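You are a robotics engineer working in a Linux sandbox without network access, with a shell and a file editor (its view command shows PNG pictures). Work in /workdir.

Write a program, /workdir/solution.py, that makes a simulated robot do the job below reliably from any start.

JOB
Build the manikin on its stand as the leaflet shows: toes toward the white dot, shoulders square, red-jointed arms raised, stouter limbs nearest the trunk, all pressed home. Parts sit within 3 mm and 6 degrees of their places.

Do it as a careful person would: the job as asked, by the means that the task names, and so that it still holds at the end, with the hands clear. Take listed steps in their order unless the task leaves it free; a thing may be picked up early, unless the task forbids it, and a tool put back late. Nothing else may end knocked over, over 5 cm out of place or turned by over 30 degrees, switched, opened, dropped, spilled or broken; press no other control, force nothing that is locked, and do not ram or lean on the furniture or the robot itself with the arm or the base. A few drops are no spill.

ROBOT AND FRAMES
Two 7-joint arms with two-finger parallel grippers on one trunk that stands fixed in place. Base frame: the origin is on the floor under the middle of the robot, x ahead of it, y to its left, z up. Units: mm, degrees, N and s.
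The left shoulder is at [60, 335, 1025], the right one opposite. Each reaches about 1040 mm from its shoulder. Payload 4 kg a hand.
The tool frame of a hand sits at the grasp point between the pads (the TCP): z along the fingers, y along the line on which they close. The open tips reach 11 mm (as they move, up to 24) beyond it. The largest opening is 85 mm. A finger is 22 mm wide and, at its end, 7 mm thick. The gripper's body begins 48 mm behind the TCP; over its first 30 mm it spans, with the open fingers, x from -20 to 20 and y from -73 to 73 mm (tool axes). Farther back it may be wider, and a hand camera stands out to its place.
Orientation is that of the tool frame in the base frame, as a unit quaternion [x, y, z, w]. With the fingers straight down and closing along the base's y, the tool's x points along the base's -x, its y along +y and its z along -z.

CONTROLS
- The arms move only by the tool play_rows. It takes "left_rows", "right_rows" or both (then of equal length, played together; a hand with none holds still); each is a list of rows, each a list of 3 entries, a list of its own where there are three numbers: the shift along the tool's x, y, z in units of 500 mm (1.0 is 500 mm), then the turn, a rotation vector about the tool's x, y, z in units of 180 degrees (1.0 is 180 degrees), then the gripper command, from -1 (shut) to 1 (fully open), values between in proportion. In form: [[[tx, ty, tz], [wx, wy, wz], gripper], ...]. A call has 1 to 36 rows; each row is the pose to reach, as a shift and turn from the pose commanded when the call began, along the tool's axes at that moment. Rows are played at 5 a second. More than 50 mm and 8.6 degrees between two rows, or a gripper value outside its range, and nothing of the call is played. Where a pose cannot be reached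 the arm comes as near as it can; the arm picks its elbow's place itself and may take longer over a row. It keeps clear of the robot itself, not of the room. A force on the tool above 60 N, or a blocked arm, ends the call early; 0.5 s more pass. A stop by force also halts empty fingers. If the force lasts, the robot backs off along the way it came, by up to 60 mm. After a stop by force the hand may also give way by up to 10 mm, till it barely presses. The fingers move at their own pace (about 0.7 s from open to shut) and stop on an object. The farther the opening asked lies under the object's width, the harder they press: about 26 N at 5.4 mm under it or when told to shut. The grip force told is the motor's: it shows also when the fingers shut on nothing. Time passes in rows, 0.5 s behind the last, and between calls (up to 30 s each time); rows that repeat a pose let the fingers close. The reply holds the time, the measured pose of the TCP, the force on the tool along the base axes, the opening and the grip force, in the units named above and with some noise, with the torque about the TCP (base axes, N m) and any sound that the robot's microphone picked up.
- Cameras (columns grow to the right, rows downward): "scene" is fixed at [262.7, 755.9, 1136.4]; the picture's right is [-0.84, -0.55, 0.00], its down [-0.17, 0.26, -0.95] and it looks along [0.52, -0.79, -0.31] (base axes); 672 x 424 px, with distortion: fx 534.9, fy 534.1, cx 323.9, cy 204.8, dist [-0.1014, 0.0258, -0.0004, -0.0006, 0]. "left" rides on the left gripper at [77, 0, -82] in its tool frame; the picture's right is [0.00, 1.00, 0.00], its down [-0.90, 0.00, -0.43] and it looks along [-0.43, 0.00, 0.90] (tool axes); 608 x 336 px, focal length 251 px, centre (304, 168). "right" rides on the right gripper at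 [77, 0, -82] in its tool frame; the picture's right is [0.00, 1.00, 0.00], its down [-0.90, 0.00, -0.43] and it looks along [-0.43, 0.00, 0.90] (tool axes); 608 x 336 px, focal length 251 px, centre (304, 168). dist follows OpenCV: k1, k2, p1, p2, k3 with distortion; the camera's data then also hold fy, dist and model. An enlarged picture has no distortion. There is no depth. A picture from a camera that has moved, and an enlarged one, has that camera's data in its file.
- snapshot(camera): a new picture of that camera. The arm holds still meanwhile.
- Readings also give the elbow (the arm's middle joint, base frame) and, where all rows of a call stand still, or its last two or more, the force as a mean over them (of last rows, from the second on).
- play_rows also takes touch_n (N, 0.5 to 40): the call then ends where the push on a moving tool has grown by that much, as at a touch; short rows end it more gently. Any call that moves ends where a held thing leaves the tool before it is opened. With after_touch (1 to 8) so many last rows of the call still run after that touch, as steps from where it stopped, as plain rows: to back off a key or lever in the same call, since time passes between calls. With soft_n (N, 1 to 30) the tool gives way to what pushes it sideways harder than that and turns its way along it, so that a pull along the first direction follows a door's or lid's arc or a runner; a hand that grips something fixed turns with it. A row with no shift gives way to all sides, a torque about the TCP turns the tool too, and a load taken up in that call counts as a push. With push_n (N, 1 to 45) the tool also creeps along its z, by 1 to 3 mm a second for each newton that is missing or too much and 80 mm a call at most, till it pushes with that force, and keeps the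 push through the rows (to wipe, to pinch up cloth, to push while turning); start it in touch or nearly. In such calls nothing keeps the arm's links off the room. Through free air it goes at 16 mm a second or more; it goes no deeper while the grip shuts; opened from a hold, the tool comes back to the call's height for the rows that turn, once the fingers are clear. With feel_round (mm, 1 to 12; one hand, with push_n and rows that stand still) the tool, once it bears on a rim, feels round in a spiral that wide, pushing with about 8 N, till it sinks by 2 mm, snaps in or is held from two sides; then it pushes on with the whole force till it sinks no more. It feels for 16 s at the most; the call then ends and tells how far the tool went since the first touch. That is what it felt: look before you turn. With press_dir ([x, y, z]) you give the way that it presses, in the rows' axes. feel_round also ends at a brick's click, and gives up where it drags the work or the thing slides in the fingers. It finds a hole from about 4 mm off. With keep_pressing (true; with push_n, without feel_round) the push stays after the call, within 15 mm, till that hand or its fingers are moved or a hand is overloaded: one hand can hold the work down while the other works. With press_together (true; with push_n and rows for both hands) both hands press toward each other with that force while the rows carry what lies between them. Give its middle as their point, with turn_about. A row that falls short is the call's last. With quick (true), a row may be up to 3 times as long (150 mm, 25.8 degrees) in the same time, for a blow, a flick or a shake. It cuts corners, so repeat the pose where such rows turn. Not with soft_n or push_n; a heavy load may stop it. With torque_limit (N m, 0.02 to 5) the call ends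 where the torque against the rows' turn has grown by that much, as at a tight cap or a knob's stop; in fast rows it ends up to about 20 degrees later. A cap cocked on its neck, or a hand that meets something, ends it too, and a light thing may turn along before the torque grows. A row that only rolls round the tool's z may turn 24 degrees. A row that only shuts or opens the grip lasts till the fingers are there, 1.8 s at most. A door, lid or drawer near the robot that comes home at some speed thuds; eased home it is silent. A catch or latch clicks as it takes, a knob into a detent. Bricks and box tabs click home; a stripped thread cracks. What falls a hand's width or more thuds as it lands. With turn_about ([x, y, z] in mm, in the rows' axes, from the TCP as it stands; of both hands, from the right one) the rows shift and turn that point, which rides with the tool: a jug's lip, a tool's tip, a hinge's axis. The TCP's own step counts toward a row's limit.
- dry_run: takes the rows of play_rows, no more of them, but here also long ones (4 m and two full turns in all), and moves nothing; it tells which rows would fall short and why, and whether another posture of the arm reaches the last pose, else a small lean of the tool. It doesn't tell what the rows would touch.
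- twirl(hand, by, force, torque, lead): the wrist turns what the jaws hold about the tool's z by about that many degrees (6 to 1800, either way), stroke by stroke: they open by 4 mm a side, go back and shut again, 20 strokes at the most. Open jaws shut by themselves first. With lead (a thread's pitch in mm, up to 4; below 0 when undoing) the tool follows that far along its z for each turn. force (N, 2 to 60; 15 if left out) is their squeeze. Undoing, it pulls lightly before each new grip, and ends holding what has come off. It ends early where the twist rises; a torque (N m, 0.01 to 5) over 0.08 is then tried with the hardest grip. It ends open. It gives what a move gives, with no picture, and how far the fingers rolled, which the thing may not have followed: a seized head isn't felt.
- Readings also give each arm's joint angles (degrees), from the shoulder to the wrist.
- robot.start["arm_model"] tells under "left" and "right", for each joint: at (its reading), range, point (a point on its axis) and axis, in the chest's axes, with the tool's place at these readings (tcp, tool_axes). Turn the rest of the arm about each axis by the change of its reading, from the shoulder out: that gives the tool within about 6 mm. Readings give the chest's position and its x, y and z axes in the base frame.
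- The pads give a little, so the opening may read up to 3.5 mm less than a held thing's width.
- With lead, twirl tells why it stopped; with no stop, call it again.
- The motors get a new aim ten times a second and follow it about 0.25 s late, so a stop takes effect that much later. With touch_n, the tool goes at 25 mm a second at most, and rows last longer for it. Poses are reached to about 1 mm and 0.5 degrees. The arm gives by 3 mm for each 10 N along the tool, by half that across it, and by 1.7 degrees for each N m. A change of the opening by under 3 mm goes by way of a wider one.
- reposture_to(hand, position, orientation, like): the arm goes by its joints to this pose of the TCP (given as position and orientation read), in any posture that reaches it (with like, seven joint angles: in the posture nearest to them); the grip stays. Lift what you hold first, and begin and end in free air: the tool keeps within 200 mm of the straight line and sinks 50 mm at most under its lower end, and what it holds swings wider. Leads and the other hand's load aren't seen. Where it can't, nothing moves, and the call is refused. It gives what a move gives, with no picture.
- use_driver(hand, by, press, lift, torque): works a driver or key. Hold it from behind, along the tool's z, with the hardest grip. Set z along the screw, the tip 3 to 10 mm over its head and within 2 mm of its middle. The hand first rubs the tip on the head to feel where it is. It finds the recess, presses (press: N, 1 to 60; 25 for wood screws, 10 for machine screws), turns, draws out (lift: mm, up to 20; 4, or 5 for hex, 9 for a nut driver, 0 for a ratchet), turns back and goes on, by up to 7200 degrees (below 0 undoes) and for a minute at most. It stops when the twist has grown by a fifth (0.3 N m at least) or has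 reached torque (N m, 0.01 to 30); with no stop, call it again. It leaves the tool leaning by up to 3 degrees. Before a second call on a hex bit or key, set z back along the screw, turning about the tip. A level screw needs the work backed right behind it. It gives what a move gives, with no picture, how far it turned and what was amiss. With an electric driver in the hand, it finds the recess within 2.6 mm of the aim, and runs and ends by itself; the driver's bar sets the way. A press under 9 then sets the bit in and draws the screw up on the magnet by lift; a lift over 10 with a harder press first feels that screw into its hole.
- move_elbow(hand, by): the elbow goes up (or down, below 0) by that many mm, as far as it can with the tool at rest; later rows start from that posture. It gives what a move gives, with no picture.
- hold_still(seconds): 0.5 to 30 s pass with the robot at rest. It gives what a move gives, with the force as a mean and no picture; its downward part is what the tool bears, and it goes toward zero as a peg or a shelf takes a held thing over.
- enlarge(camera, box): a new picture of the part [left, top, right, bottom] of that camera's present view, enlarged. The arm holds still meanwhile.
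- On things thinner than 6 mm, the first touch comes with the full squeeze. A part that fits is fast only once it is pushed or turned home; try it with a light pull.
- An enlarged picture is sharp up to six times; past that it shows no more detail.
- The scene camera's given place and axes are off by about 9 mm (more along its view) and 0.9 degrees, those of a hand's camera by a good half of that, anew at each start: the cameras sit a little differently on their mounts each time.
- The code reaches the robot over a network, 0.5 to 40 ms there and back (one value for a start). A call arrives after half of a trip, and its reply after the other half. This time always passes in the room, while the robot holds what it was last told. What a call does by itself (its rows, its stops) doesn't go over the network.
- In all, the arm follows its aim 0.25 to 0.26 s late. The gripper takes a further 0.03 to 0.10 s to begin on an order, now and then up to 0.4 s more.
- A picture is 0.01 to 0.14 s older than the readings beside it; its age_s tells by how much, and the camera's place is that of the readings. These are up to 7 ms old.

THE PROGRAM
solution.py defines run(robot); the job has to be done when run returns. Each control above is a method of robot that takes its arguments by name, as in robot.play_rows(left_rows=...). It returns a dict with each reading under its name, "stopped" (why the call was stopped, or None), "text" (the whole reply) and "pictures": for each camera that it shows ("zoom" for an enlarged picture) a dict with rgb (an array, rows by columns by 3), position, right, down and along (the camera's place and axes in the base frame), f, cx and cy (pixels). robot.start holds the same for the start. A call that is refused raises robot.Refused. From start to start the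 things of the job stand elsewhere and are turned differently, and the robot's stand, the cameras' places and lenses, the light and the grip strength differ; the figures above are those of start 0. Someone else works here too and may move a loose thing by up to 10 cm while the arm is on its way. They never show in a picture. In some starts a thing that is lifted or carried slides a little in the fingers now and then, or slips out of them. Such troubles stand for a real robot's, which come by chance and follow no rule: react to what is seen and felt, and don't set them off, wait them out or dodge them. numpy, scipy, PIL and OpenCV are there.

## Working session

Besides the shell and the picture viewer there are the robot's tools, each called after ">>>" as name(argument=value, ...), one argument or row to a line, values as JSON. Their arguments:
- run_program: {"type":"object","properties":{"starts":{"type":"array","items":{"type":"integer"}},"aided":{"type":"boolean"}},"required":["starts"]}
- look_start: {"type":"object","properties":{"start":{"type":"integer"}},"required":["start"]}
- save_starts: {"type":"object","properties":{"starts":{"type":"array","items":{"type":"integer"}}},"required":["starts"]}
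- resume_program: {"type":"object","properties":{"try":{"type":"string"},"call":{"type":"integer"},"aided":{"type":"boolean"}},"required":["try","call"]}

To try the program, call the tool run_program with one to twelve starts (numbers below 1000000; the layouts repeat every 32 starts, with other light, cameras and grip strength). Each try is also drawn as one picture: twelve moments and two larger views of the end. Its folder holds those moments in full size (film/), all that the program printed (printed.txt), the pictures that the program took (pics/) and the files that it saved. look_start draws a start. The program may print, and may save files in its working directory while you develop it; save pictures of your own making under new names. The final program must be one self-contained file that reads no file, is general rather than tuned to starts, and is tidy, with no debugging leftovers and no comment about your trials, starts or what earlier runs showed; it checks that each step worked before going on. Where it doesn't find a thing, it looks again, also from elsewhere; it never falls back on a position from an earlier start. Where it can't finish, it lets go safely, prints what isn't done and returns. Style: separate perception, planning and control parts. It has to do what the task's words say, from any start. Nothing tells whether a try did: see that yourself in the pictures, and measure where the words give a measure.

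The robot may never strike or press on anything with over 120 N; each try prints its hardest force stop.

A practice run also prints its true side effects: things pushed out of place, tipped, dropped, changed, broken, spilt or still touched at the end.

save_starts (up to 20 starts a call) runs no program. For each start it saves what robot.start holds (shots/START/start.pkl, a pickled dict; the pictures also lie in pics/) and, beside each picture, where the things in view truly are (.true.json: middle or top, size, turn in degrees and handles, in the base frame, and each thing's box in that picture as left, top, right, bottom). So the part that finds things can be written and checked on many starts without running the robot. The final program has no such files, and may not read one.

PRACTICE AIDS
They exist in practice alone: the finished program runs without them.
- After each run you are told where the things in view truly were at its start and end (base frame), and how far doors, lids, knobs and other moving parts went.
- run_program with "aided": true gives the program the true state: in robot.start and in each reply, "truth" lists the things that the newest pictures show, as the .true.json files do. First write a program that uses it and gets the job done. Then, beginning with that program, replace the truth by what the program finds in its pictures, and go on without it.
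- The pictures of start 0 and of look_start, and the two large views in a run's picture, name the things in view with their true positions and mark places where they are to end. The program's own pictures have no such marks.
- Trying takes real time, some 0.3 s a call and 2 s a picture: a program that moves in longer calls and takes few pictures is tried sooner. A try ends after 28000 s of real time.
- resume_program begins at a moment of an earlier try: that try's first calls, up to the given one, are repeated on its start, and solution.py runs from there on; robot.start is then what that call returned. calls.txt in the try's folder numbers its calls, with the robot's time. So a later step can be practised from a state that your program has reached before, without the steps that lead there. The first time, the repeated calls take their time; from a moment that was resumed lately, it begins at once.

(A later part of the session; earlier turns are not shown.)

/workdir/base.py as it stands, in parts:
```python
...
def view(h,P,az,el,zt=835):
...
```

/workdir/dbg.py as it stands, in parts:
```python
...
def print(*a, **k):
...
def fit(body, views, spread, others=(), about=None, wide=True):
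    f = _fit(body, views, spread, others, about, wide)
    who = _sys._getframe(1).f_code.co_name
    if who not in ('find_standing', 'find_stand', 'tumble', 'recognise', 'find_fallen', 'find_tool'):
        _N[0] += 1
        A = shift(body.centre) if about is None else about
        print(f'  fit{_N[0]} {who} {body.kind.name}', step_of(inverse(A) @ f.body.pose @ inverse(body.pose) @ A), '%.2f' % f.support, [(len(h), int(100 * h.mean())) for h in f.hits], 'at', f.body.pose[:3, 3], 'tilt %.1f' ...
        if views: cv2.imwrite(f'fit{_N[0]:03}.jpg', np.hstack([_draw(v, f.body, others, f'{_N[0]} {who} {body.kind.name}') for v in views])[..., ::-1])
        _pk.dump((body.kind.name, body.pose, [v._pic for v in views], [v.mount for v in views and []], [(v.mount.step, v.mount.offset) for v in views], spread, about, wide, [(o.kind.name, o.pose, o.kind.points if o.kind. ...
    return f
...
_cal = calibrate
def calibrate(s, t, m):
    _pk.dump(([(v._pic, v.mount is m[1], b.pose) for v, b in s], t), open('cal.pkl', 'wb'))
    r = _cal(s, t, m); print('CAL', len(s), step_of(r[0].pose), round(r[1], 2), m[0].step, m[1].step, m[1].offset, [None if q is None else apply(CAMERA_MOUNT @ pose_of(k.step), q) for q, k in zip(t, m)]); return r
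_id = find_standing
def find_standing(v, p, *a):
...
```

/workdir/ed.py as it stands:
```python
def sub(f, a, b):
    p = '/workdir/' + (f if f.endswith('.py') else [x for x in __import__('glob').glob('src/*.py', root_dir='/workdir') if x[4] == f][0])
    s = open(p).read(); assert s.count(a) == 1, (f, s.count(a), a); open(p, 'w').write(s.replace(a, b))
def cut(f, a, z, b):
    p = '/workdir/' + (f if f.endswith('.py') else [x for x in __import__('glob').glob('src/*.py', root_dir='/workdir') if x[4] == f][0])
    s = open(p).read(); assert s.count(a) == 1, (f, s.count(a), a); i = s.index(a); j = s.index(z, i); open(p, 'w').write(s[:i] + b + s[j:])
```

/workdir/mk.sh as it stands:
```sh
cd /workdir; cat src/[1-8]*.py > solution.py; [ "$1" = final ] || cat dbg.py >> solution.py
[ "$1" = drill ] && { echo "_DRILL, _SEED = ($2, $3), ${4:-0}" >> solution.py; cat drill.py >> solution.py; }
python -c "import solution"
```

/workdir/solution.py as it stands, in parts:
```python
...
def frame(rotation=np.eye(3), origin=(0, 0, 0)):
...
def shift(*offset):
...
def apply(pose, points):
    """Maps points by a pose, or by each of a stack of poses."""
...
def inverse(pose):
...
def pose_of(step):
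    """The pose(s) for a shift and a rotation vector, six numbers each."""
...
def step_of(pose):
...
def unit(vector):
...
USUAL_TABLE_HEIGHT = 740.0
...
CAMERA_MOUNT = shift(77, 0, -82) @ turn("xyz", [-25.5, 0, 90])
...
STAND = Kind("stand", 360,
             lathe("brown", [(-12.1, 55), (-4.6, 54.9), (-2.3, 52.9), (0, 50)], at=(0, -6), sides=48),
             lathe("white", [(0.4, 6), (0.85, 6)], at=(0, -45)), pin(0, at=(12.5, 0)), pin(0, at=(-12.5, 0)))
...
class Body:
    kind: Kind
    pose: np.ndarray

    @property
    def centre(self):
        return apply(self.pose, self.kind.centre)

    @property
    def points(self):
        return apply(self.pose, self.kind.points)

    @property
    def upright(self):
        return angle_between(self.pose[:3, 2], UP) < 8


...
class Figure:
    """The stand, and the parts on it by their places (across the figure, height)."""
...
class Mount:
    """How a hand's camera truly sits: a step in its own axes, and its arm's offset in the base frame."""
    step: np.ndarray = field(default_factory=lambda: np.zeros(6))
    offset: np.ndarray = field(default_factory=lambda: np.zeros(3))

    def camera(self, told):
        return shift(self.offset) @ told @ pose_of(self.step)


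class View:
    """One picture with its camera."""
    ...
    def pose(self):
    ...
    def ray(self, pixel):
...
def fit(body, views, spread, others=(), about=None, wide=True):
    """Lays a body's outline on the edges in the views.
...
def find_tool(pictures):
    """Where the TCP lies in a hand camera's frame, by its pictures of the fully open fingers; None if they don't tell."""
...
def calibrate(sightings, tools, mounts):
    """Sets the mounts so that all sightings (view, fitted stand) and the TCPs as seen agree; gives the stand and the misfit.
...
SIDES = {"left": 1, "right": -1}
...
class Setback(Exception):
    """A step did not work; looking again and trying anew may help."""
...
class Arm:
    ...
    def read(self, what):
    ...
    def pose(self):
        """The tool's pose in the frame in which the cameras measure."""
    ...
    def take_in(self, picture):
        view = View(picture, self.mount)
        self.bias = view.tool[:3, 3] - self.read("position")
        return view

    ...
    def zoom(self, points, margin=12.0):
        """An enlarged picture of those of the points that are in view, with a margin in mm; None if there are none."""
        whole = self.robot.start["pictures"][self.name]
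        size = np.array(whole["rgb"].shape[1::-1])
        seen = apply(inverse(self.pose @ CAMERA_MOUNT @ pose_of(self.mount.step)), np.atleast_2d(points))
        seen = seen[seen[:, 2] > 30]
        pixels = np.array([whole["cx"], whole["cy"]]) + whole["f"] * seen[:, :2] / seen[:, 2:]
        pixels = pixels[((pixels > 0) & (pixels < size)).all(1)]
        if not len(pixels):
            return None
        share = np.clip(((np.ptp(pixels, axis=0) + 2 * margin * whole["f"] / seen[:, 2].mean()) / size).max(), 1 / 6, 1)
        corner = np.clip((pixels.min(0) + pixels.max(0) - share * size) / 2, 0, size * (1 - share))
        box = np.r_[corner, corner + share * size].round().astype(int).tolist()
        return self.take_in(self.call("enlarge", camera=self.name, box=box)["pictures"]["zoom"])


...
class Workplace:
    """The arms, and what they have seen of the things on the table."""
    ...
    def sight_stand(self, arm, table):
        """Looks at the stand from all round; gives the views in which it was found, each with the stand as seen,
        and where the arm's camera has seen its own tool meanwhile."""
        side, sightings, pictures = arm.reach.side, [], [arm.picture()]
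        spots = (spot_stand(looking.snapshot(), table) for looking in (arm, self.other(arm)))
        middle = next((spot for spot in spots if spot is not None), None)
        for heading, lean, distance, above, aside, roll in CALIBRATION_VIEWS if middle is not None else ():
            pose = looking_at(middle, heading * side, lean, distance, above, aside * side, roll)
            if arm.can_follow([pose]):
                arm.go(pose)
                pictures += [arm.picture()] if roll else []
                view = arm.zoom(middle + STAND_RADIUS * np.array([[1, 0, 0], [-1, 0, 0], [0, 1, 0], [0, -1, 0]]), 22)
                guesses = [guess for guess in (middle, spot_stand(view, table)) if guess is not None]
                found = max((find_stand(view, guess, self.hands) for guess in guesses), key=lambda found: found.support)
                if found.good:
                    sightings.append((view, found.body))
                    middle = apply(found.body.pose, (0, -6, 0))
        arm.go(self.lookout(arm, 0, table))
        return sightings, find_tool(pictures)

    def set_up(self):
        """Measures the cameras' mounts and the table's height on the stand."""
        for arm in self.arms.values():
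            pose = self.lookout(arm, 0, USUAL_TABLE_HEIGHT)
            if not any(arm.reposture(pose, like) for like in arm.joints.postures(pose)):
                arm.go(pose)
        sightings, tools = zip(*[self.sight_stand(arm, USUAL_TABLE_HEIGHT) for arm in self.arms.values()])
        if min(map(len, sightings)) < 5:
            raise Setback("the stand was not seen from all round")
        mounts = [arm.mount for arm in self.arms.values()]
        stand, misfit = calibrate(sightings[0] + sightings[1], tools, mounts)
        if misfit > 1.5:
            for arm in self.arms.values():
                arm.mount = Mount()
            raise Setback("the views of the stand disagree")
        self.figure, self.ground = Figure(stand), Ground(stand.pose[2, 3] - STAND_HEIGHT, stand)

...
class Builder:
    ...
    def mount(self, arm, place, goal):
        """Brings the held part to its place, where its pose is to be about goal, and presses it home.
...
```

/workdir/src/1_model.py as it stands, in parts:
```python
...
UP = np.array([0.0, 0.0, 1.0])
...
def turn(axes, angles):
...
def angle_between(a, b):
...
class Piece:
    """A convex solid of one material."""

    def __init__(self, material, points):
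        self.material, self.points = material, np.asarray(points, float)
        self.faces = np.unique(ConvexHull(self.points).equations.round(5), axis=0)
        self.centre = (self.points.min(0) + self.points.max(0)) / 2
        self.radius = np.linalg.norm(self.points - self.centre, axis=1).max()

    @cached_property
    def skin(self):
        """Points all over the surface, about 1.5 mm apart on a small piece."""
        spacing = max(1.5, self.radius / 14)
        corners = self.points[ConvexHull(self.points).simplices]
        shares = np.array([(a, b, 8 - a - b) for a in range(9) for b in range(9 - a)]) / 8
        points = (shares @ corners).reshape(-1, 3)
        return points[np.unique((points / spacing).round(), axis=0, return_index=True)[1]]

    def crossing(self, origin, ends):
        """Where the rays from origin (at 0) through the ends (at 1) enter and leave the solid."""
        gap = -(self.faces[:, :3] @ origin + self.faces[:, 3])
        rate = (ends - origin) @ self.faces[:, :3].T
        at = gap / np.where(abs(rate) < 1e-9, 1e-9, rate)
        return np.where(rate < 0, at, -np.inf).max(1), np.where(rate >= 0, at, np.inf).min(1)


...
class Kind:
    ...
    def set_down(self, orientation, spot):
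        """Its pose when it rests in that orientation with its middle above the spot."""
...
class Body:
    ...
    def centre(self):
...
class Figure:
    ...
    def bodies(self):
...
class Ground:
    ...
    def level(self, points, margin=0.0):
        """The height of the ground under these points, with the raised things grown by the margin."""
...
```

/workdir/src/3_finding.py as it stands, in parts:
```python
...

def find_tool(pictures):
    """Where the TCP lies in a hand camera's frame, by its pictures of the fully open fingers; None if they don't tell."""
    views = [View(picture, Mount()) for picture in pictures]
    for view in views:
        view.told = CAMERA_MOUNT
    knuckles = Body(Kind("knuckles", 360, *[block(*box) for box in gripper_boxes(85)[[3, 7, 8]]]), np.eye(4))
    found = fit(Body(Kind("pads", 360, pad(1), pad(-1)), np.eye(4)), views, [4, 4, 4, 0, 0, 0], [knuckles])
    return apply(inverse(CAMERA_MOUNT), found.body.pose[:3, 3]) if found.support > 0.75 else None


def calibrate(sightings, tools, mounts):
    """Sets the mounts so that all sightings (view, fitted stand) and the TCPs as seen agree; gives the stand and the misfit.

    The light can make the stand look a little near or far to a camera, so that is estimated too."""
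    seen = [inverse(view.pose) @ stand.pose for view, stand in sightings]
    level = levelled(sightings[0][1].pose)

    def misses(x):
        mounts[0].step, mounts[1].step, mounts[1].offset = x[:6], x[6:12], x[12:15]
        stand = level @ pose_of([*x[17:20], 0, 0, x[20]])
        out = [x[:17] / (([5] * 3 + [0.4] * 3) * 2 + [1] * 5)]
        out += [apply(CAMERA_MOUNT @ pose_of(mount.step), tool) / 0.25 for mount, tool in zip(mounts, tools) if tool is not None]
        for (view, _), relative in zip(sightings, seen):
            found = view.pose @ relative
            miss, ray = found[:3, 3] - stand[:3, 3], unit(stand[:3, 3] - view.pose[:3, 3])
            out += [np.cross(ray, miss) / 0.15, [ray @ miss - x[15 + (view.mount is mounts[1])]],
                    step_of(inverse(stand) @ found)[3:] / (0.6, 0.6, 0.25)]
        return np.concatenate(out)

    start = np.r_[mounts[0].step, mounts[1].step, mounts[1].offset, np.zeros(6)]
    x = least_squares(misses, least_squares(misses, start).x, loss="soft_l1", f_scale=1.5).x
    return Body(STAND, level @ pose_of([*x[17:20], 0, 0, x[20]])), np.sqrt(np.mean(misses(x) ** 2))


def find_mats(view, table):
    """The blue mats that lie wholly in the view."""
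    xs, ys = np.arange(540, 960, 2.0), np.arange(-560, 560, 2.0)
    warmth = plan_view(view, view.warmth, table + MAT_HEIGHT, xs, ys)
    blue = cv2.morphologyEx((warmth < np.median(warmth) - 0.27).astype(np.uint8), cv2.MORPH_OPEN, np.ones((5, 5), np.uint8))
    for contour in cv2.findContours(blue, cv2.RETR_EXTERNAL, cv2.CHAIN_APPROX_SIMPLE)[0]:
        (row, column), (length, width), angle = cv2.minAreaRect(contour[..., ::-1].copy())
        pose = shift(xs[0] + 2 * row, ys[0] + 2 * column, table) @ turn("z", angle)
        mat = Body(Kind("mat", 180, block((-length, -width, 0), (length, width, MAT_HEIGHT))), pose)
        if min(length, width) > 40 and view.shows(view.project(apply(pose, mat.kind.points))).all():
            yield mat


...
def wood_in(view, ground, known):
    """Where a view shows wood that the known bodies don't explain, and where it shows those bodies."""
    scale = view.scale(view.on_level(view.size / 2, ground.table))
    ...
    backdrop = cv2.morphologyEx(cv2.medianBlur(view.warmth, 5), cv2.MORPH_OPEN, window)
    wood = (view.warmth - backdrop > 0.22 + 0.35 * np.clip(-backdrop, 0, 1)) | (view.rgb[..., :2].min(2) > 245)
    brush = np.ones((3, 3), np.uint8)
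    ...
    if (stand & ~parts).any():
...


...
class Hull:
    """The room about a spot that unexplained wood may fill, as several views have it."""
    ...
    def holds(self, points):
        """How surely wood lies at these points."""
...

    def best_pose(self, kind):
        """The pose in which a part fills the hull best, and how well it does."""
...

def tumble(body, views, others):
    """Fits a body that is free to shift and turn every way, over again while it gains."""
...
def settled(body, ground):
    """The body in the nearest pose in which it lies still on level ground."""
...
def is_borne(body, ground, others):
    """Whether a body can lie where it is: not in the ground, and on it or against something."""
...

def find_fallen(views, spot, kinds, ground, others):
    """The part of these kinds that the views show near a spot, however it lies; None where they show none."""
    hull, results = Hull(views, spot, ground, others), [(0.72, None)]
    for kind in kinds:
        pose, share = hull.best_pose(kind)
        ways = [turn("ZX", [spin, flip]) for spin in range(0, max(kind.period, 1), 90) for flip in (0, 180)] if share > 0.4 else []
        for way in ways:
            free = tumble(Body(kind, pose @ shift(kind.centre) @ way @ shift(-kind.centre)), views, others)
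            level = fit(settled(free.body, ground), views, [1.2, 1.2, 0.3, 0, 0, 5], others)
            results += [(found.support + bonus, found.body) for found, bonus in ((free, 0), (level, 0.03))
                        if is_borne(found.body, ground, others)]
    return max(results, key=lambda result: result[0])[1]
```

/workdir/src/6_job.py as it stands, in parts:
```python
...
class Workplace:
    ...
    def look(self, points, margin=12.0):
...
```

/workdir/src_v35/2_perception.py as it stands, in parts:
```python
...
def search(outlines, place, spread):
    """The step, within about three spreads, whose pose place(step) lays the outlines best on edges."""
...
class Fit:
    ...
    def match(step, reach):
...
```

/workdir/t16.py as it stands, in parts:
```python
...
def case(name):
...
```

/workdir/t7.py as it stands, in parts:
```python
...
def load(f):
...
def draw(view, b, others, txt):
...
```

```bash
cd /workdir && cat > t25.py <<'EOF'
import sys, pickle
from solution import *
from t7 import draw
np.set_printoptions(precision=2, suppress=True, linewidth=170)
def get(n):
    s, tools = pickle.load(open(f'runs/037_start{n}/cal.pkl','rb'))
    m = [Mount(), Mount()]
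    return [(View(p, m[r]), Body(STAND, pose)) for p, r, pose in s], tools, m
if __name__ == '__main__':
  T=[]
  for n, side in ((46,0),(50,1)):
    s, tools, m = get(n)
    seen = [inverse(v.pose) @ b.pose for v, b in s]
    ims=[draw(v,b,[],'') for v,b in s if v.mount is m[side]]
    T+= [cv2.resize(i,None,fx=.66,fy=.66,interpolation=cv2.INTER_AREA) for i in ims]+[cv2.resize(ims[0]*0,None,fx=.66,fy=.66)]
    stand, mis = calibrate(s, tools, m)
    for (v, b), rel in zip(s, seen):
        f = v.pose @ rel; miss = f[:3,3]-stand.pose[:3,3]; ray = unit(stand.pose[:3,3]-v.pose[:3,3])
        print(n, int(v.mount is m[1]), v.pose[:3,:3].T@(miss-ray*(ray@miss)), '%.2f'%(ray@miss), step_of(inverse(stand.pose)@f)[3:], '%.2f' % fit(Body(STAND,f),[v],[0]*6,wide=False).support)
  cv2.imwrite('v/a.png',np.vstack([np.hstack(T[i:i+4]) for i in range(0,16,4)])[...,::-1])
EOF
python t25.py
```

```text
46 0 [0.12 0.26 0.02] 1.29 [ 0.39 -0.32  0.16] 1.00
46 0 [ 0.22 -0.33 -0.01] 1.54 [ 0.44 -0.07  0.12] 0.99
46 0 [ 0.08 -0.11  0.01] 1.17 [ 0.27 -0.35  0.19] 0.99
46 0 [-0.06  0.08 -0.  ] 1.42 [ 0.23 -0.26 -0.27] 0.99
46 0 [ 0.1  -0.25  0.  ] 1.08 [0.4  0.   0.54] 1.00
46 0 [-0.15  0.16 -0.01] 1.36 [ 0.43 -0.33  0.17] 0.97
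46 0 [-0.24  0.21  0.21] 0.87 [0.27 0.19 0.14] 1.00
46 1 [-0.07  0.07  0.  ] 0.27 [ 0.25  0.01 -0.1 ] 0.97
46 1 [ 0.01  0.01 -0.  ] 0.38 [ 0.22 -0.21 -0.24] 0.96
46 1 [ 0.03 -0.04  0.  ] 0.26 [ 0.16  0.05 -0.16] 0.98
46 1 [0.09 0.1  0.  ] -0.46 [ 0.01 -0.13 -0.36] 0.99
46 1 [ 0.07 -0.03 -0.  ] 0.49 [ 0.32 -0.22  0.14] 0.98
46 1 [-0.03 -0.23  0.02] 0.07 [ 0.23  0.19 -0.01] 0.97
46 1 [-0.08  0.05 -0.04] 0.04 [ 0.01 -0.09 -0.27] 1.00
50 0 [-0.06  0.06 -0.  ] 0.11 [ 0.17 -0.46  0.21] 0.98
50 0 [ 0.24 -0.34 -0.  ] 0.33 [ 0.02 -0.02  0.1 ] 0.98
50 0 [-0.02  0.03 -0.  ] 0.05 [ 0.06 -0.5   0.35] 0.98
50 0 [-0.1   0.12  0.  ] -0.98 [ 0.39 -0.18  0.02] 0.95
50 0 [-0.22  0.07 -0.  ] -0.62 [ 0.54 -1.01  1.62] 0.95
50 0 [ 0.25 -0.08 -0.  ] -0.42 [ 0.42 -0.37 -0.03] 0.98
50 0 [0.04 0.13 0.  ] 0.97 [-0.    0.13  0.29] 0.98
50 1 [-0.2  0.4 -0. ] 0.85 [-0.39  0.26 -0.21] 0.97
50 1 [-0.25 -0.38 -0.  ] 0.70 [-0.57 -0.08 -0.09] 0.97
50 1 [-0.12  0.01  0.  ] 0.37 [-0.36  0.06 -0.23] 0.98
50 1 [ 0.35  0.06 -0.  ] -0.28 [ 0.17  1.15 -1.46] 0.95
50 1 [ 0.16 -0.12 -0.01] -0.11 [-0.19 -0.69  0.08] 0.93
50 1 [ 0.05 -0.52  0.02] 0.60 [-0.19  0.53 -0.08] 0.97
50 1 [0.02 0.14 0.05] 1.01 [-0.5   0.06 -0.45] 0.98
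```

View /workdir/v/a.png

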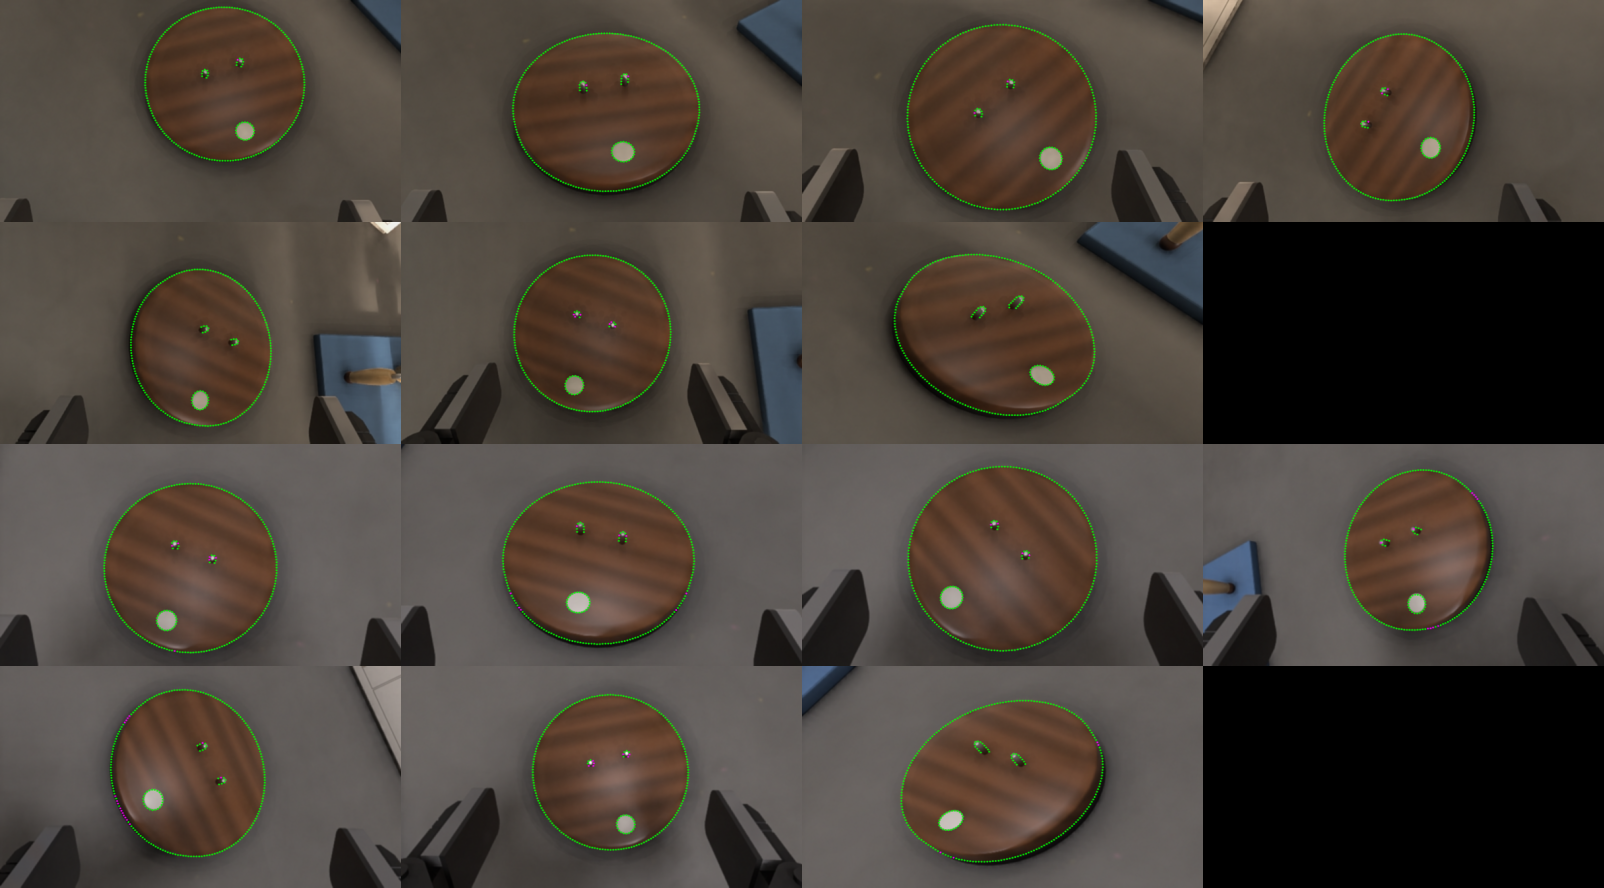

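```bash
cd /workdir && cat > t26.py <<'EOF'
import pickle
from solution import *
np.set_printoptions(precision=2, suppress=True, linewidth=170)
CAL=pickle.load(open('cal.pkl','rb'))
for n in sorted(CAL):
    s=pickle.load(open(f'shots/{n}/start.pkl','rb')); out=[]
    for i,name in enumerate(SIDES):
        v=View(s['pictures'][name],Mount())
        T=frame(Rotation.from_quat(s[name+'_orientation']).as_matrix(),s[name+'_position'])
        q=find_tool([s['pictures'][name]])
        out+=[step_of(inverse(T)@v.tool)[:3], 'pad', q is not None and apply(CAMERA_MOUNT@pose_of(CAL[n][i]),q),'|']
    print(n,*out)
print(open('shots/46/pics/000_left.json').read())
EOF
python t26.py
```

```text
4 [-0.26  0.51  0.44] pad [-0.42 -0.37 -0.21] | [-1.   -0.07  1.4 ] pad [ 0.18  0.36 -0.92] |
5 [0.26 0.1  0.57] pad [-0.67  0.09  0.56] | [-0.13  1.21  0.97] pad [0.02 0.26 0.55] |
6 [-0.26 -0.31  0.24] pad [0.09 0.23 0.21] | [ 0.52 -0.48  1.22] pad [-0.35  0.37 -0.  ] |
7 [-0.22  0.65  0.58] pad [-0.02  0.14 -0.51] | [-0.98  0.06  0.93] pad [-0.39 -0.31 -0.22] |
10 [0.58 0.09 0.38] pad [-0.47  0.57 -0.77] | [-0.15  0.72  1.05] pad [0.46 0.18 0.06] |
11 [ 0.55 -0.16  0.45] pad [-0.13  0.3  -0.31] | [0.26 0.44 1.25] pad [-0.09 -0.06  0.07] |
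12 [ 0.36 -0.56  0.56] pad [-0.28  0.29 -0.56] | [ 0.57 -0.19  1.17] pad [-0.95 -0.03  0.46] |
13 [ 0.35 -0.21  0.36] pad [ 0.23 -0.09 -0.5 ] | [0.42 0.31 0.93] pad [-0.6  -0.28  0.48] |
15 [-0.74 -0.11  0.46] pad [ 0.44 -0.23 -0.29] | [-0.08 -0.82  1.42] pad [ 0.09  0.1  -0.25] |
17 [-0.19  0.4   0.5 ] pad [-0.09 -0.33  0.29] | [-0.33  0.78  1.07] pad [-0.13 -0.54  0.56] |
32 [-0.15 -0.33  0.75] pad [-0.22 -0.32 -0.3 ] | [ 0.56 -0.14  1.07] pad [-0.14  0.16 -0.41] |
33 [-0.23 -0.05  0.67] pad [ 0.13 -0.89  0.22] | [-0.29 -0.72  1.11] pad [ 0.22 -0.21  0.36] |
36 [-0.41 -0.06  0.59] pad [-0.27  0.34  0.13] | [ 0.3  -0.51  1.2 ] pad [-0.81 -0.41  0.42] |
37 [-0.13 -0.39  0.48] pad [ 0.82 -0.37 -0.05] | [0.37 0.36 0.77] pad [0.14 0.18 0.48] |
44 [ 0.01 -0.02  0.71] pad [-0.81 -0.55 -0.29] | [-0.07  0.64  0.94] pad [ 0.03  0.5  -0.55] |
45 [0.17 0.17 0.66] pad [ 0.19 -0.39 -0.04] | [-0.13  1.09  1.16] pad [-0.16 -0.35  0.6 ] |
46 [-0.85 -0.31  3.84] pad [ 1.31 -0.48 -3.55] | [0.43 0.44 0.93] pad [ 0.03 -0.42  0.  ] |
47 [-0.14  0.39  0.66] pad [ 0.24 -0.39  0.38] | [-0.42 -0.07  0.98] pad [-0.68  0.04  1.01] |
48 [-0.38 -0.13  0.12] pad [ 0.01  0.24 -0.01] | [ 0.64 -0.04  1.15] pad [ 0.06 -0.14  0.06] |
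49 [0.09 0.4  0.39] pad [ 0.66 -0.24 -0.27] | [-0.44  0.22  0.96] pad [-0.31  0.32 -0.28] |
50 [ 0.04 -0.1   0.35] pad [ 0.55 -0.53 -0.18] | [3.63 0.24 2.43] pad [-2.73 -0.31 -2.13] |
51 [-0.01 -0.28  0.68] pad [-0.   -0.49  0.36] | [0.68 0.04 0.88] pad [-0.62 -0.52  0.43] |
{"position": [443.2, 160.9, 1092.4], "right": [-0.0012, 1.0, -0.0], "down": [0.9028, 0.001, 0.43], "along": [0.43, 0.0005, -0.9028], "f": 250.7, "cx": 304.0, "cy": 168.0, "age_s": 0.037}
```

```bash
cd /workdir && python - <<'EOF'
import pickle
from solution import *
np.set_printoptions(precision=2, suppress=True, linewidth=170)
for n in (46, 50, 47, 33, 10, 17, 4, 44):
    s=pickle.load(open(f'shots/{n}/start.pkl','rb')); _, tools = pickle.load(open(f'runs/037_start{n}/cal.pkl','rb'))
    print(n,[CAMERA_MOUNT[:3,:3]@(find_tool([s['pictures'][name]])-t) for name,t in zip(SIDES,tools)])
EOF
python - <<'EOF'
from ed import *
old=open('src_v35/3_finding.py').read()
cal=old[old.index('def calibrate('):old.index('def find_mats(')]
cut('3','def calibrate(','def find_mats(',cal)
sub('3','if found.support > 0.75 else None','if found.good else None')
sub('2','''    """How a hand's camera truly sits: a step in its own axes, and its arm's offset in the base frame."""
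    step: np.ndarray = field(default_factory=lambda: np.zeros(6))
    offset: np.ndarray = field(default_factory=lambda: np.zeros(3))
''','''    """How a hand's camera truly sits: a step in its own axes, its arm's offset in the base frame, and where it has the TCP."""
    step: np.ndarray = field(default_factory=lambda: np.zeros(6))
    offset: np.ndarray = field(default_factory=lambda: np.zeros(3))
    tcp: np.ndarray = field(default_factory=lambda: inverse(CAMERA_MOUNT)[:3, 3])
''')
sub('2','''    @property
    def tool(self):
        return shift(self.mount.offset) @ self.told @ inverse(CAMERA_MOUNT)

''','')
sub('5','self.bias = view.tool[:3, 3] - self.read("position")','self.bias = apply(view.pose, self.mount.tcp) - self.read("position")')
sub('5','''        seen = apply(inverse(self.pose @ CAMERA_MOUNT @ pose_of(self.mount.step)), np.atleast_2d(points))''',
'''        axes = (self.pose @ CAMERA_MOUNT @ pose_of(self.mount.step))[:3, :3]
        seen = (np.atleast_2d(points) - self.pose[:3, 3]) @ axes + self.mount.tcp''')
cut('6','        sightings, tools = zip(','        self.figure, self.ground = Figure(stand)','''        sightings, tcps = zip(*[self.sight_stand(arm, USUAL_TABLE_HEIGHT) for arm in self.arms.values()])
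        if min(map(len, sightings)) < 5 or any(tcp is None for tcp in tcps):
            raise Setback("the stand and the fingers were not seen from all round")
        mounts = [arm.mount for arm in self.arms.values()]
        stand, misfit = calibrate(sightings[0] + sightings[1], mounts)
        if misfit > 1.8:
            for arm in self.arms.values():
                arm.mount = Mount()
            raise Setback("the views of the stand disagree")
        mounts[0].tcp, mounts[1].tcp = tcps
''')
sub('3','def find_tool(','def find_tcp(')
sub('6','find_tool(','find_tcp(')
sub('6',"and where the arm's camera has seen its own tool meanwhile.","and where the camera has seen its own TCP meanwhile.")
sub('dbg.py',"'find_tool'","'find_tcp'")
cut('dbg.py','def calibrate(s, t, m):','_id = find_standing','''def calibrate(s, m):
    r = _cal(s, m); print('CAL', len(s), step_of(r[0].pose), round(r[1], 2), m[0].step, m[1].step, m[1].offset); return r
_su = Workplace.set_up
def _su2(s):
    _su(s); print('TCP', *[apply(CAMERA_MOUNT @ pose_of(a.mount.step), a.mount.tcp) for a in s.arms.values()])
Workplace.set_up = _su2
''')
EOF
grep -n "\.tool\b" src/*.py | grep -v "grasp.tool\|self.tool"; sh mk.sh final
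```

```text
46 [array([ 0.04, -0.02, -0.16]), array([-0.02, -0.06,  0.12])]
50 [array([-0.12, -0.01, -0.18]), array([-0.03, -0.04, -0.12])]
47 [array([-0.06,  0.05, -0.01]), array([-0.11, -0.04, -0.11])]
33 [array([ 0.01,  0.03, -0.05]), array([-0.03,  0.02, -0.2 ])]
10 [array([ 0.07,  0.02, -0.27]), array([ 0.  , -0.05,  0.01])]
17 [array([ 0.06, -0.03,  0.13]), array([0.01, 0.01, 0.23])]
4 [array([-0.01, -0.05, -0.06]), array([-0.08,  0.04, -0.55])]
44 [array([-0.  , -0.05, -0.26]), array([-0.03,  0.01, -0.2 ])]
```

```bash
cd /workdir && cat > t27.py <<'EOF'
from t16 import *
views, spot, kinds, ground, others = case('runs/035_start4/fallen014.pkl')
v=views[0]; w=wood_in(v,ground,others)[0]
for r,c in ((165,160),(172,165),(180,150),(195,165),(150,135),(140,110),(100,60),(250,100)):
    print(v.rgb[r,c+136], v.warmth[r,c+136].round(2), w[r,c+136])
EOF
python t27.py; grep -H "FALLEN" runs/03[45]*/log.txt | grep -v "\[\] None" | sed 's/log.txt: *//; s/array//; s/runs.//' | awk '{print}' | cut -c1-60,61-230 | sed -E 's/\[[0-9. ]{20,}\]//' | cut -c1-150 | awk 'NR%1==0' | grep -v "start46\|start17\|start4/" 
```

```text
[254.45 229.19 161.28] 0.44 1
[254.75 234.96 167.05] 0.41 1
[254.   213.89 141.63] 0.56 1
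[254.88 254.61 217.65] 0.15 1
[253.12 193.46 124.09] 0.68 1
[251.78 198.07 133.45] 0.61 1
[138.29 125.44 111.89] 0.2 0
[141.61 127.5  113.92] 0.2 0
034_start33/FALLEN2 [ 769. -308.  754.] 5 ['chest'] [0.94 0.31 0.13 0.17] ('chest', ([ 753.1, -306.3,  768. ]), 'tilt 0', 'gap 0.5') cpu 25
034_start33/FALLEN24 [ 593. -124.  754.] 5 ['shin'] [0.92 0.56] ('shin', ([ 596.7, -118.3,  745.9]), 'tilt 87', 'gap 0.1') cpu 13
034_start33/FALLEN39 [611. -75. 754.] 5 ['shin'] [0.85 0.48] ('shin', ([610.4, -98.3, 745.7]), 'tilt 87', 'gap -0.0') cpu 13
034_start33/FALLEN63 [ 945. -143.  754.] 5 ['thigh'] [0.4  0.35] None cpu 10
034_start33/FALLEN64 [ 968. -135.  754.] 5 ['thigh'] [0.23 0.32] None cpu 14
034_start33/FALLEN75 [ 689. -291.  754.] 5 ['thigh', 'hand']  ('thigh', ([ 691.3, -295.4,  756.9]), 'tilt 85', 'gap -0.0') cpu 35
034_start33/FALLEN77 [ 652. -215.  754.] 5 ['thigh', 'hand'] [0.93 0.38 0.92 0.38] ('hand', ([ 653.1, -213.6,  752.5]), 'tilt 96', 'gap -0.3') cpu 21
034_start33/FALLEN85 [ 959. -136.  754.] 5 ['thigh'] [0.34 0.31] None cpu 10
034_start33/FALLEN96 [ 658. -140.  754.] 5 ['thigh', 'hand']  ('thigh', ([ 662.5, -139.1,  748.4]), 'tilt 85', 'gap 0.5') cpu 26
034_start33/FALLEN98 [ 652. -215.  754.] 5 ['thigh', 'hand'] [0.8  0.37 0.79 0.34] ('hand', ([ 653. , -213.6,  752.5]), 'tilt 94', 'gap 0.0') cpu 16
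034_start33/FALLEN105 [555. -56. 754.] 2 ['thigh'] [0.32 0.49] None cpu 4
034_start33/FALLEN107 [ 945. -143.  754.] 5 ['thigh'] [0.31 0.37] None cpu 10
034_start33/FALLEN108 [ 968. -136.  754.] 5 ['thigh'] [0.19 0.31] None cpu 12
034_start33/FALLEN124 [ 652. -215.  754.] 5 ['thigh', 'hand'] [0.82 0.37 0.88 0.36] ('hand', ([ 653.1, -213.6,  752.6]), 'tilt 97', 'gap -0.4') cpu 26
034_start33/FALLEN132 [ 944. -143.  754.] 5 ['thigh'] [0.33 0.29] None cpu 14
034_start33/FALLEN133 [ 969. -135.  754.] 5 ['thigh'] [0.21 0.28] None cpu 13
034_start33/FALLEN142 [ 652. -215.  754.] 5 ['thigh', 'hand'] [0.92 0.38 0.9  0.36] ('hand', ([ 653.1, -213.8,  752.5]), 'tilt 94', 'gap 0.1') cpu 21
034_start33/FALLEN151 [ 959. -137.  754.] 5 ['thigh'] [0.23 0.21] None cpu 12
034_start33/FALLEN160 [ 652. -215.  754.] 5 ['thigh', 'hand'] [0.9  0.39 0.63 0.38] ('hand', ([ 653. , -213.6,  752.6]), 'tilt 94', 'gap 0.2') cpu 23
034_start33/FALLEN167 [556. -61. 754.] 2 ['thigh'] [0.38 0.51] None cpu 4
034_start33/FALLEN169 [ 959. -136.  754.] 5 ['thigh'] [0.23 0.27] None cpu 9
034_start33/FALLEN178 [ 652. -215.  754.] 5 ['thigh', 'hand'] [0.93 0.39 0.93 0.38] ('hand', ([ 653.1, -213.7,  752.8]), 'tilt 96', 'gap 0.1') cpu 23
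034_start33/FALLEN185 [ 945. -143.  754.] 5 ['thigh'] [0.29 0.28] None cpu 13
034_start33/FALLEN186 [ 967. -136.  754.] 5 ['thigh'] [0.24 0.21] None cpu 10
034_start33/FALLEN195 [ 652. -215.  754.] 5 ['thigh', 'hand'] [0.94 0.38 0.92 0.37] ('hand', ([ 652.9, -213.8,  752.7]), 'tilt 94', 'gap 0.3') cpu 25
034_start33/FALLEN203 [ 959. -137.  754.] 5 ['thigh'] [0.38 0.32] None cpu 15
034_start33/FALLEN212 [ 652. -215.  754.] 5 ['thigh', 'hand'] [0.64 0.34 0.89 0.39] ('hand', ([ 653.1, -213.7,  752.6]), 'tilt 96', 'gap -0.2') cpu 26
034_start33/FALLEN220 [ 960. -136.  754.] 5 ['thigh'] [0.25 0.2 ] None cpu 12
034_start33/FALLEN229 [ 652. -215.  754.] 5 ['thigh', 'hand'] [0.58 0.37 0.9  0.38] ('hand', ([ 653. , -213.9,  752.6]), 'tilt 94', 'gap 0.2') cpu 22
034_start33/FALLEN236 [ 943. -144.  754.] 5 ['thigh'] [0.27 0.28] None cpu 8
034_start33/FALLEN237 [ 967. -136.  754.] 5 ['thigh'] [0.27 0.32] None cpu 11
034_start33/FALLEN246 [ 652. -214.  754.] 5 ['thigh', 'hand'] [0.93 0.37 0.93 0.39] ('hand', ([ 653.1, -213.8,  752.6]), 'tilt 94', 'gap 0.2') cpu 30
034_start33/FALLEN254 [ 944. -143.  754.] 5 ['thigh'] [0.26 0.28] None cpu 16
034_start33/FALLEN255 [ 967. -136.  754.] 5 ['thigh'] [0.39 0.3 ] None cpu 16
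034_start44/FALLEN167 [ 619. -120.  755.] 5 ['hand'] [1.   0.5  0.56 0.43] ('hand', ([ 620.4, -118.6,  753.5]), 'tilt 0', 'gap -0.0') cpu 17
034_start45/FALLEN39 [ 612. -131.  755.] 5 ['thigh'] [0.84 0.28] ('thigh', ([ 616.9, -127.4,  748.4]), 'tilt 85', 'gap -0.2') cpu 12
034_start50/FALLEN112 [ 648. -354.  755.] 5 ['forearm'] [0.98 0.71] ('forearm', ([ 646.2, -353.8,  755.3]), 'tilt 82', 'gap -0.2') cpu 9
034_start50/FALLEN130 [ 650. -312.  755.] 5 ['forearm'] [0.99 0.7 ] ('forearm', ([ 650.4, -311. ,  754.4]), 'tilt 92', 'gap 0.1') cpu 8
034_start50/FALLEN148 [ 654. -311.  755.] 5 ['forearm'] [0.96 0.67] ('forearm', ([ 653.7, -309.7,  754.2]), 'tilt 92', 'gap -0.1') cpu 12
034_start50/FALLEN166 [ 655. -149.  755.] 5 ['forearm'] [0.68 0.91] ('forearm', ([ 660.8, -144.2,  745.5]), 'tilt 92', 'gap 0.2') cpu 10
034_start51/FALLEN80 [739. -83. 754.] 5 ['head'] [0.95 0.47] ('head', ([742.9, -89.4, 748.8]), 'tilt 74', 'gap -0.3') cpu 12
035_start10/FALLEN51 [766. -16. 754.] 5 ['thigh'] [0.94 0.28] ('thigh', ([734.1, -48.4, 780.2]), 'tilt 0', 'gap 0.1') cpu 10
035_start10/FALLEN103 [ 680. -265.  754.] 5 ['head', 'hand']  ('head', ([ 679.9, -266.4,  758.1]), 'tilt 74', 'gap -0.2') cpu 41
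035_start10/FALLEN104 [ 680. -265.  754.] 5 ['hand'] [1.   0.47 0.52 0.43] ('hand', ([ 663.9, -237.9,  762. ]), 'tilt 17', 'gap -0.1') cpu 29
035_start10/FALLEN118 [ 668. -236.  754.] 5 ['head', 'hand'] [0.99 0.49 0.45 0.42] ('hand', ([ 663.9, -238. ,  762.3]), 'tilt 18', 'gap 0.2') cpu 24
035_start10/FALLEN120 [ 629. -131.  754.] 5 ['head'] [0.99 0.44] ('head', ([ 631.7, -129.7,  749.2]), 'tilt 74', 'gap -0.1') cpu 14
035_start10/FALLEN167 [ 668. -236.  754.] 5 ['forearm', 'hand']  ('hand', ([ 663.9, -237.9,  762.1]), 'tilt 18', 'gap -0.0') cpu 33
035_start10/FALLEN169 [630. -40. 754.] 5 ['forearm'] [0.93 0.68] ('forearm', ([634.5, -30.9, 745. ]), 'tilt 94', 'gap 0.1') cpu 12
035_start10/FALLEN199 [ 668. -236.  754.] 5 ['hand'] [1.   0.51 0.47 0.38] ('hand', ([ 663.9, -237.9,  762.3]), 'tilt 18', 'gap 0.2') cpu 23
035_start10/FALLEN201 [ 598. -146.  754.] 5 ['hand'] [0.28 0.28 0.22 0.24] None cpu 29
035_start10/FALLEN202 [565. -36. 754.] 5 ['hand'] [0.34 0.34 0.37 0.3 ] None cpu 29
035_start10/FALLEN204 [ 560. -130.  754.] 3 ['hand'] [0.93 0.43 0.92 0.44] ('hand', ([ 601.4, -138.3,  743.5]), 'tilt 94', 'gap -0.1') cpu 15
035_start10/FALLEN249 [565. -34. 754.] 5 ['hand'] [0.34 0.33 0.3  0.3 ] None cpu 29
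035_start10/FALLEN255 [932.  10. 754.] 2 ['hand'] [0.98 0.61 0.8  0.58] ('hand', ([955.4,  -5.5, 743.6]), 'tilt 94', 'gap 0.0') cpu 9
035_start10/FALLEN275 [662. 115. 754.] 5 ['hand'] [0.95 0.46 0.59 0.43] ('hand', ([668.8, 106.5, 743.5]), 'tilt 94', 'gap -0.1') cpu 25
035_start11/FALLEN48 [744. 217. 755.] 5 ['thigh'] [0.98 0.3 ] ('thigh', ([742.3, 221.3, 757.3]), 'tilt 85', 'gap -0.3') cpu 13
035_start11/FALLEN88 [582. 113. 755.] 5 ['waist ball'] [0.35 0.2 ] None cpu 14
035_start11/FALLEN89 [585.  88. 755.] 5 ['waist ball'] [0.94 0.99] ('waist ball', ([584.3, 105.8, 746.4]), 'tilt 0', 'gap -0.3') cpu 11
035_start11/FALLEN143 [725.  66. 755.] 5 ['forearm'] [0.98 0.7 ] ('forearm', ([708.2,  34.2, 772.9]), 'tilt 0', 'gap -0.2') cpu 11
035_start12/FALLEN69 [682. 151. 755.] 5 ['waist ball'] [0.79 0.96] ('waist ball', ([687.9, 146.7, 746.7]), 'tilt 0', 'gap 0.1') cpu 17
035_start12/FALLEN98 [578.  26. 755.] 5 ['head'] [1.   0.47] ('head', ([574.3,  17.9, 749.7]), 'tilt 74', 'gap -0.0') cpu 12
035_start12/FALLEN113 [649.  54. 755.] 5 ['head'] [0.95 0.46] ('head', ([649.4,  51.2, 749.5]), 'tilt 74', 'gap -0.2') cpu 12
035_start12/FALLEN178 [ 669. -113.  755.] 5 ['hand'] [0.96 0.42 0.96 0.43] ('hand', ([ 675.4, -105.1,  744. ]), 'tilt 94', 'gap 0.1') cpu 26
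035_start13/FALLEN13 [755.  15. 755.] 5 ['foot']  ('foot', ([748.3,  24.4, 765. ]), 'tilt 0', 'gap 0.4') cpu 62
035_start13/FALLEN66 [764. 229. 755.] 5 ['hip block'] [0.99 0.64 0.18 0.12] ('hip block', ([761.3, 230.1, 760.1]), 'tilt 0', 'gap -0.0') cpu 25
035_start13/FALLEN126 [758. 137. 755.] 5 ['forearm'] [0.94 0.73] ('forearm', ([758.8, 137.2, 755.5]), 'tilt 0', 'gap -0.2') cpu 11
035_start13/FALLEN170 [730. -59. 755.] 5 ['hand'] [0.94 0.42 0.95 0.46] ('hand', ([739. , -49.3, 744.6]), 'tilt 94', 'gap 0.1') cpu 31
035_start13/FALLEN190 [ 636. -193.  755.] 5 ['hand'] [0.93 0.42 0.92 0.43] ('hand', ([ 638.9, -189.9,  747.6]), 'tilt 117', 'gap -1.8') cpu 23
035_start13/FALLEN210 [ 623. -162.  755.] 5 ['hand'] [0.96 0.39 0.95 0.39] ('hand', ([ 627. , -156.6,  744.6]), 'tilt 94', 'gap 0.1') cpu 25
035_start5/FALLEN64 [781. 263. 754.] 5 ['hip block'] [1.   0.64 0.19 0.22] ('hip block', ([775. , 263. , 763.2]), 'tilt 12', 'gap -0.4') cpu 24
035_start5/FALLEN116 [ 871. -155.  754.] 4 ['upper arm'] [0.85 0.67] ('upper arm', ([ 882.1, -151.2,  746.6]), 'tilt 94', 'gap 0.1') cpu 11
035_start5/FALLEN132 [ 655. -154.  754.] 5 ['upper arm'] [0.87 0.64] ('upper arm', ([ 659.5, -150.5,  746.4]), 'tilt 94', 'gap -0.2') cpu 13
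035_start6/FALLEN35 [783. 159. 755.] 5 ['shin'] [0.95 0.42] ('shin', ([764.3, 170.1, 770.5]), 'tilt 0', 'gap -0.2') cpu 11
035_start7/FALLEN20 [726.   9. 755.] 5 ['foot']  ('foot', ([716.8,  -2.1, 764.7]), 'tilt 90', 'gap -0.5') cpu 56
035_start7/FALLEN26 [638. 108. 755.] 5 ['foot']  ('foot', ([642.8,  99.8, 747. ]), 'tilt 0', 'gap 0.6') cpu 52
035_start7/FALLEN64 [720. -47. 755.] 5 ['thigh'] [0.96 0.3 ] ('thigh', ([725.4, -43. , 748.8]), 'tilt 85', 'gap -9.9') cpu 13
035_start7/FALLEN74 [ 664. -131.  755.] 5 ['thigh'] [0.96 0.41] ('thigh', ([ 667.6, -130.3,  748.8]), 'tilt 85', 'gap -0.1') cpu 15
035_start7/FALLEN108 [966. 134. 755.] 4 ['waist ball'] [0.29 0.32] None cpu 11
035_start7/FALLEN110 [996.  -9. 755.] 3 ['waist ball'] [0.49 0.4 ] None cpu 9
035_start7/FALLEN112 [1002.  -40.  755.] 3 ['waist ball'] [0.36 0.36] None cpu 9
035_start7/FALLEN129 [966. 133. 755.] 4 ['waist ball'] [0.33 0.34] None cpu 9
035_start7/FALLEN130 [991. -10. 755.] 3 ['waist ball'] [0.34 0.38] None cpu 9
035_start7/FALLEN133 [1000.  -39.  755.] 3 ['waist ball'] [0.37 0.36] None cpu 10
```

```bash
cd /workdir && python - <<'EOF'
from ed import *
sub('3','(view.rgb[..., :2].min(2) > 245)','(view.rgb[..., 0] > 245)')
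cut('3','    def best_pose(self, kind):','def tumble(','''    def filling(self, kind, poses):
        """How surely wood lies all through a part, at each of these poses."""
        return self.holds(apply(poses, kind.core)).mean(-1)

    def best_pose(self, kind):
        """The pose in which a part fills the hull best."""
        random = np.random.default_rng(0)
        chance = gaussian_filter(self.filled, 2).ravel() ** 4 + 1e-12
        steps = np.c_[random.choice(self.cells.reshape(-1, 3), 20000, p=chance / chance.sum()),
                      Rotation.from_quat(random.normal(size=(20000, 4))).as_rotvec(degrees=True)]
        for scatter in (2, 1.4, 1, 0.6, 0.3, 0):
            best = steps[np.argsort(-self.filling(kind, pose_of(steps) @ shift(-kind.centre)))[:60]]
            steps = np.vstack([best, np.repeat(best, 50, 0) + random.normal(size=(3000, 6)) * scatter * (1, 1, 1, 6, 6, 6)])
        return pose_of(best[0]) @ shift(-kind.centre)

    def resting_poses(self, kind, spot):
        """For each way in which a part rests, its best pose near that spot on the ground, and its best pose end for end."""
        shifts = np.array([shift(x, y, 0) for x, y in itertools.product(np.arange(-6, 6.1, 1.5), repeat=2)])
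        for rest in kind.rests:
            poses = np.array([shifts @ kind.set_down(turn("z", heading) @ rest, spot) for heading in range(0, 360, 10)])
            filling = self.filling(kind, poses)
            best = filling.max(1).argmax()
            for heading in (best, best - 18)[:1 if rest is kind.rests[0] and kind.period < 360 else 2]:
                yield poses[heading, filling[heading].argmax()]

    def likely(self, kind, poses):
        """Those of the poses that fill the hull well, as bodies."""
        poses = np.array(list(poses))
        filling = self.filling(kind, poses)
        return [Body(kind, poses[index]) for index in np.argsort(-filling)[:8] if filling[index] > max(0.35, 0.65 * filling.max())]


def quarter_turns(kind):
    """The quarter and half turns about a part's middle that each give it another look."""
    turns = {}
    for rotation in Rotation.create_group("O").as_matrix().round():
        across = {0: 0 * UP, 180: abs(rotation[:, 0]), 360: rotation[:, 0]}[kind.period]
        turns[(*rotation[:, 2], *across)] = shift(kind.centre) @ frame(rotation) @ shift(-kind.centre)
    return np.array(list(turns.values()))


''')
s=open('src/3_finding.py').read()
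s=s[:s.index('def find_fallen(')]+'''def find_fallen(views, spot, kinds, ground, others):
    """The part of these kinds that the views show near a spot, however it lies; None where they show none."""
    def lying(body):
        found = fit(body, views, [1.2, 1.2, 0.3, 0, 0, 5], others)
        return found.support + 0.03, found.body

    hull, results = Hull(views, spot, ground, others), [(0.72, None)]
    for kind in kinds:
        guess = Body(kind, hull.best_pose(kind))
        below = np.r_[guess.centre[:2], ground.level(guess.centre)]
        tried = [lying(body) for body in hull.likely(kind, hull.resting_poses(kind, below))]
        if all(support < 0.95 for support, _ in tried):
            for body in hull.likely(kind, guess.pose @ quarter_turns(kind)):
                free = tumble(body, views, others)
                tried += [(free.support, free.body), lying(settled(free.body, ground))]
        results += [(support, body) for support, body in tried if is_borne(body, ground, others)]
    return max(results, key=lambda result: result[0])[1]


'''
open('src/3_finding.py','w').write(s)
sub('1','''    @cached_property
    def rests(self):''','''    @cached_property
    def core(self):
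        """A hundred points spread just under the surface of the wood."""
        skin = np.concatenate([piece.skin for piece in self.pieces if piece.material != "steel"])
        return self.centre + 0.9 * (np.random.default_rng(0).permutation(skin)[:100] - self.centre)

    @cached_property
    def rests(self):''')
EOF
sh mk.sh final; cat > t28.py <<'EOF'
from t16 import *
import re, os
from multiprocessing import Pool
def one(a):
    f, line = a
    views, spot, kinds, ground, others = case(f)
    t=time.time(); b = find_fallen(views, spot, kinds, ground, others)
    old = re.search(r"\('([a-z ]+)', array\(\[(.*?)\]\), 'tilt (\d+)", line)
    old = old and (old[1], np.array(old[2].split(','),float), int(old[3]))
    new = b and (b.kind.name, b.centre.round(1), round(float(angle_between(b.pose[:3,2],UP))))
    same = (not old and not new) or (old and new and old[0]==new[0] and np.linalg.norm(old[1]-new[1])<1.2 and abs(old[2]-new[2])<5)
    sup = b and round(float(fit(b,views,[0]*6,others,wide=False).support),2)
    return same, f'{f} {spot.round()} {old} {new} {sup} {time.time()-t:.0f}s', time.time()-t
cases=[]
for log in sorted(glob.glob(sys.argv[1]+'/log.txt')):
    seen=[]
    for l in open(log):
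        m=re.match(r' *FALLEN(\d+) \[(.*?)\]',l)
        if m and '[] None' not in l:
            f=log.replace('log.txt',f'fallen{int(m[1]):03}.pkl'); s=np.array(m[2].split(),float)
            if os.path.exists(f) and not any(np.linalg.norm(s-o)<2.5 for o in seen): cases.append((f,l)); seen.append(s)
print(len(cases))
with Pool(2) as p:
    R=p.map(one,cases,1)
for same,txt,t in R:
    if not same: print(txt)
print(sum(bool(r[0]) for r in R), np.mean([r[2] for r in R]))
EOF
OMP_NUM_THREADS=1 OPENBLAS_NUM_THREADS=1 timeout 570 python t28.py 'runs/03[45]*'
```

```text
61
```

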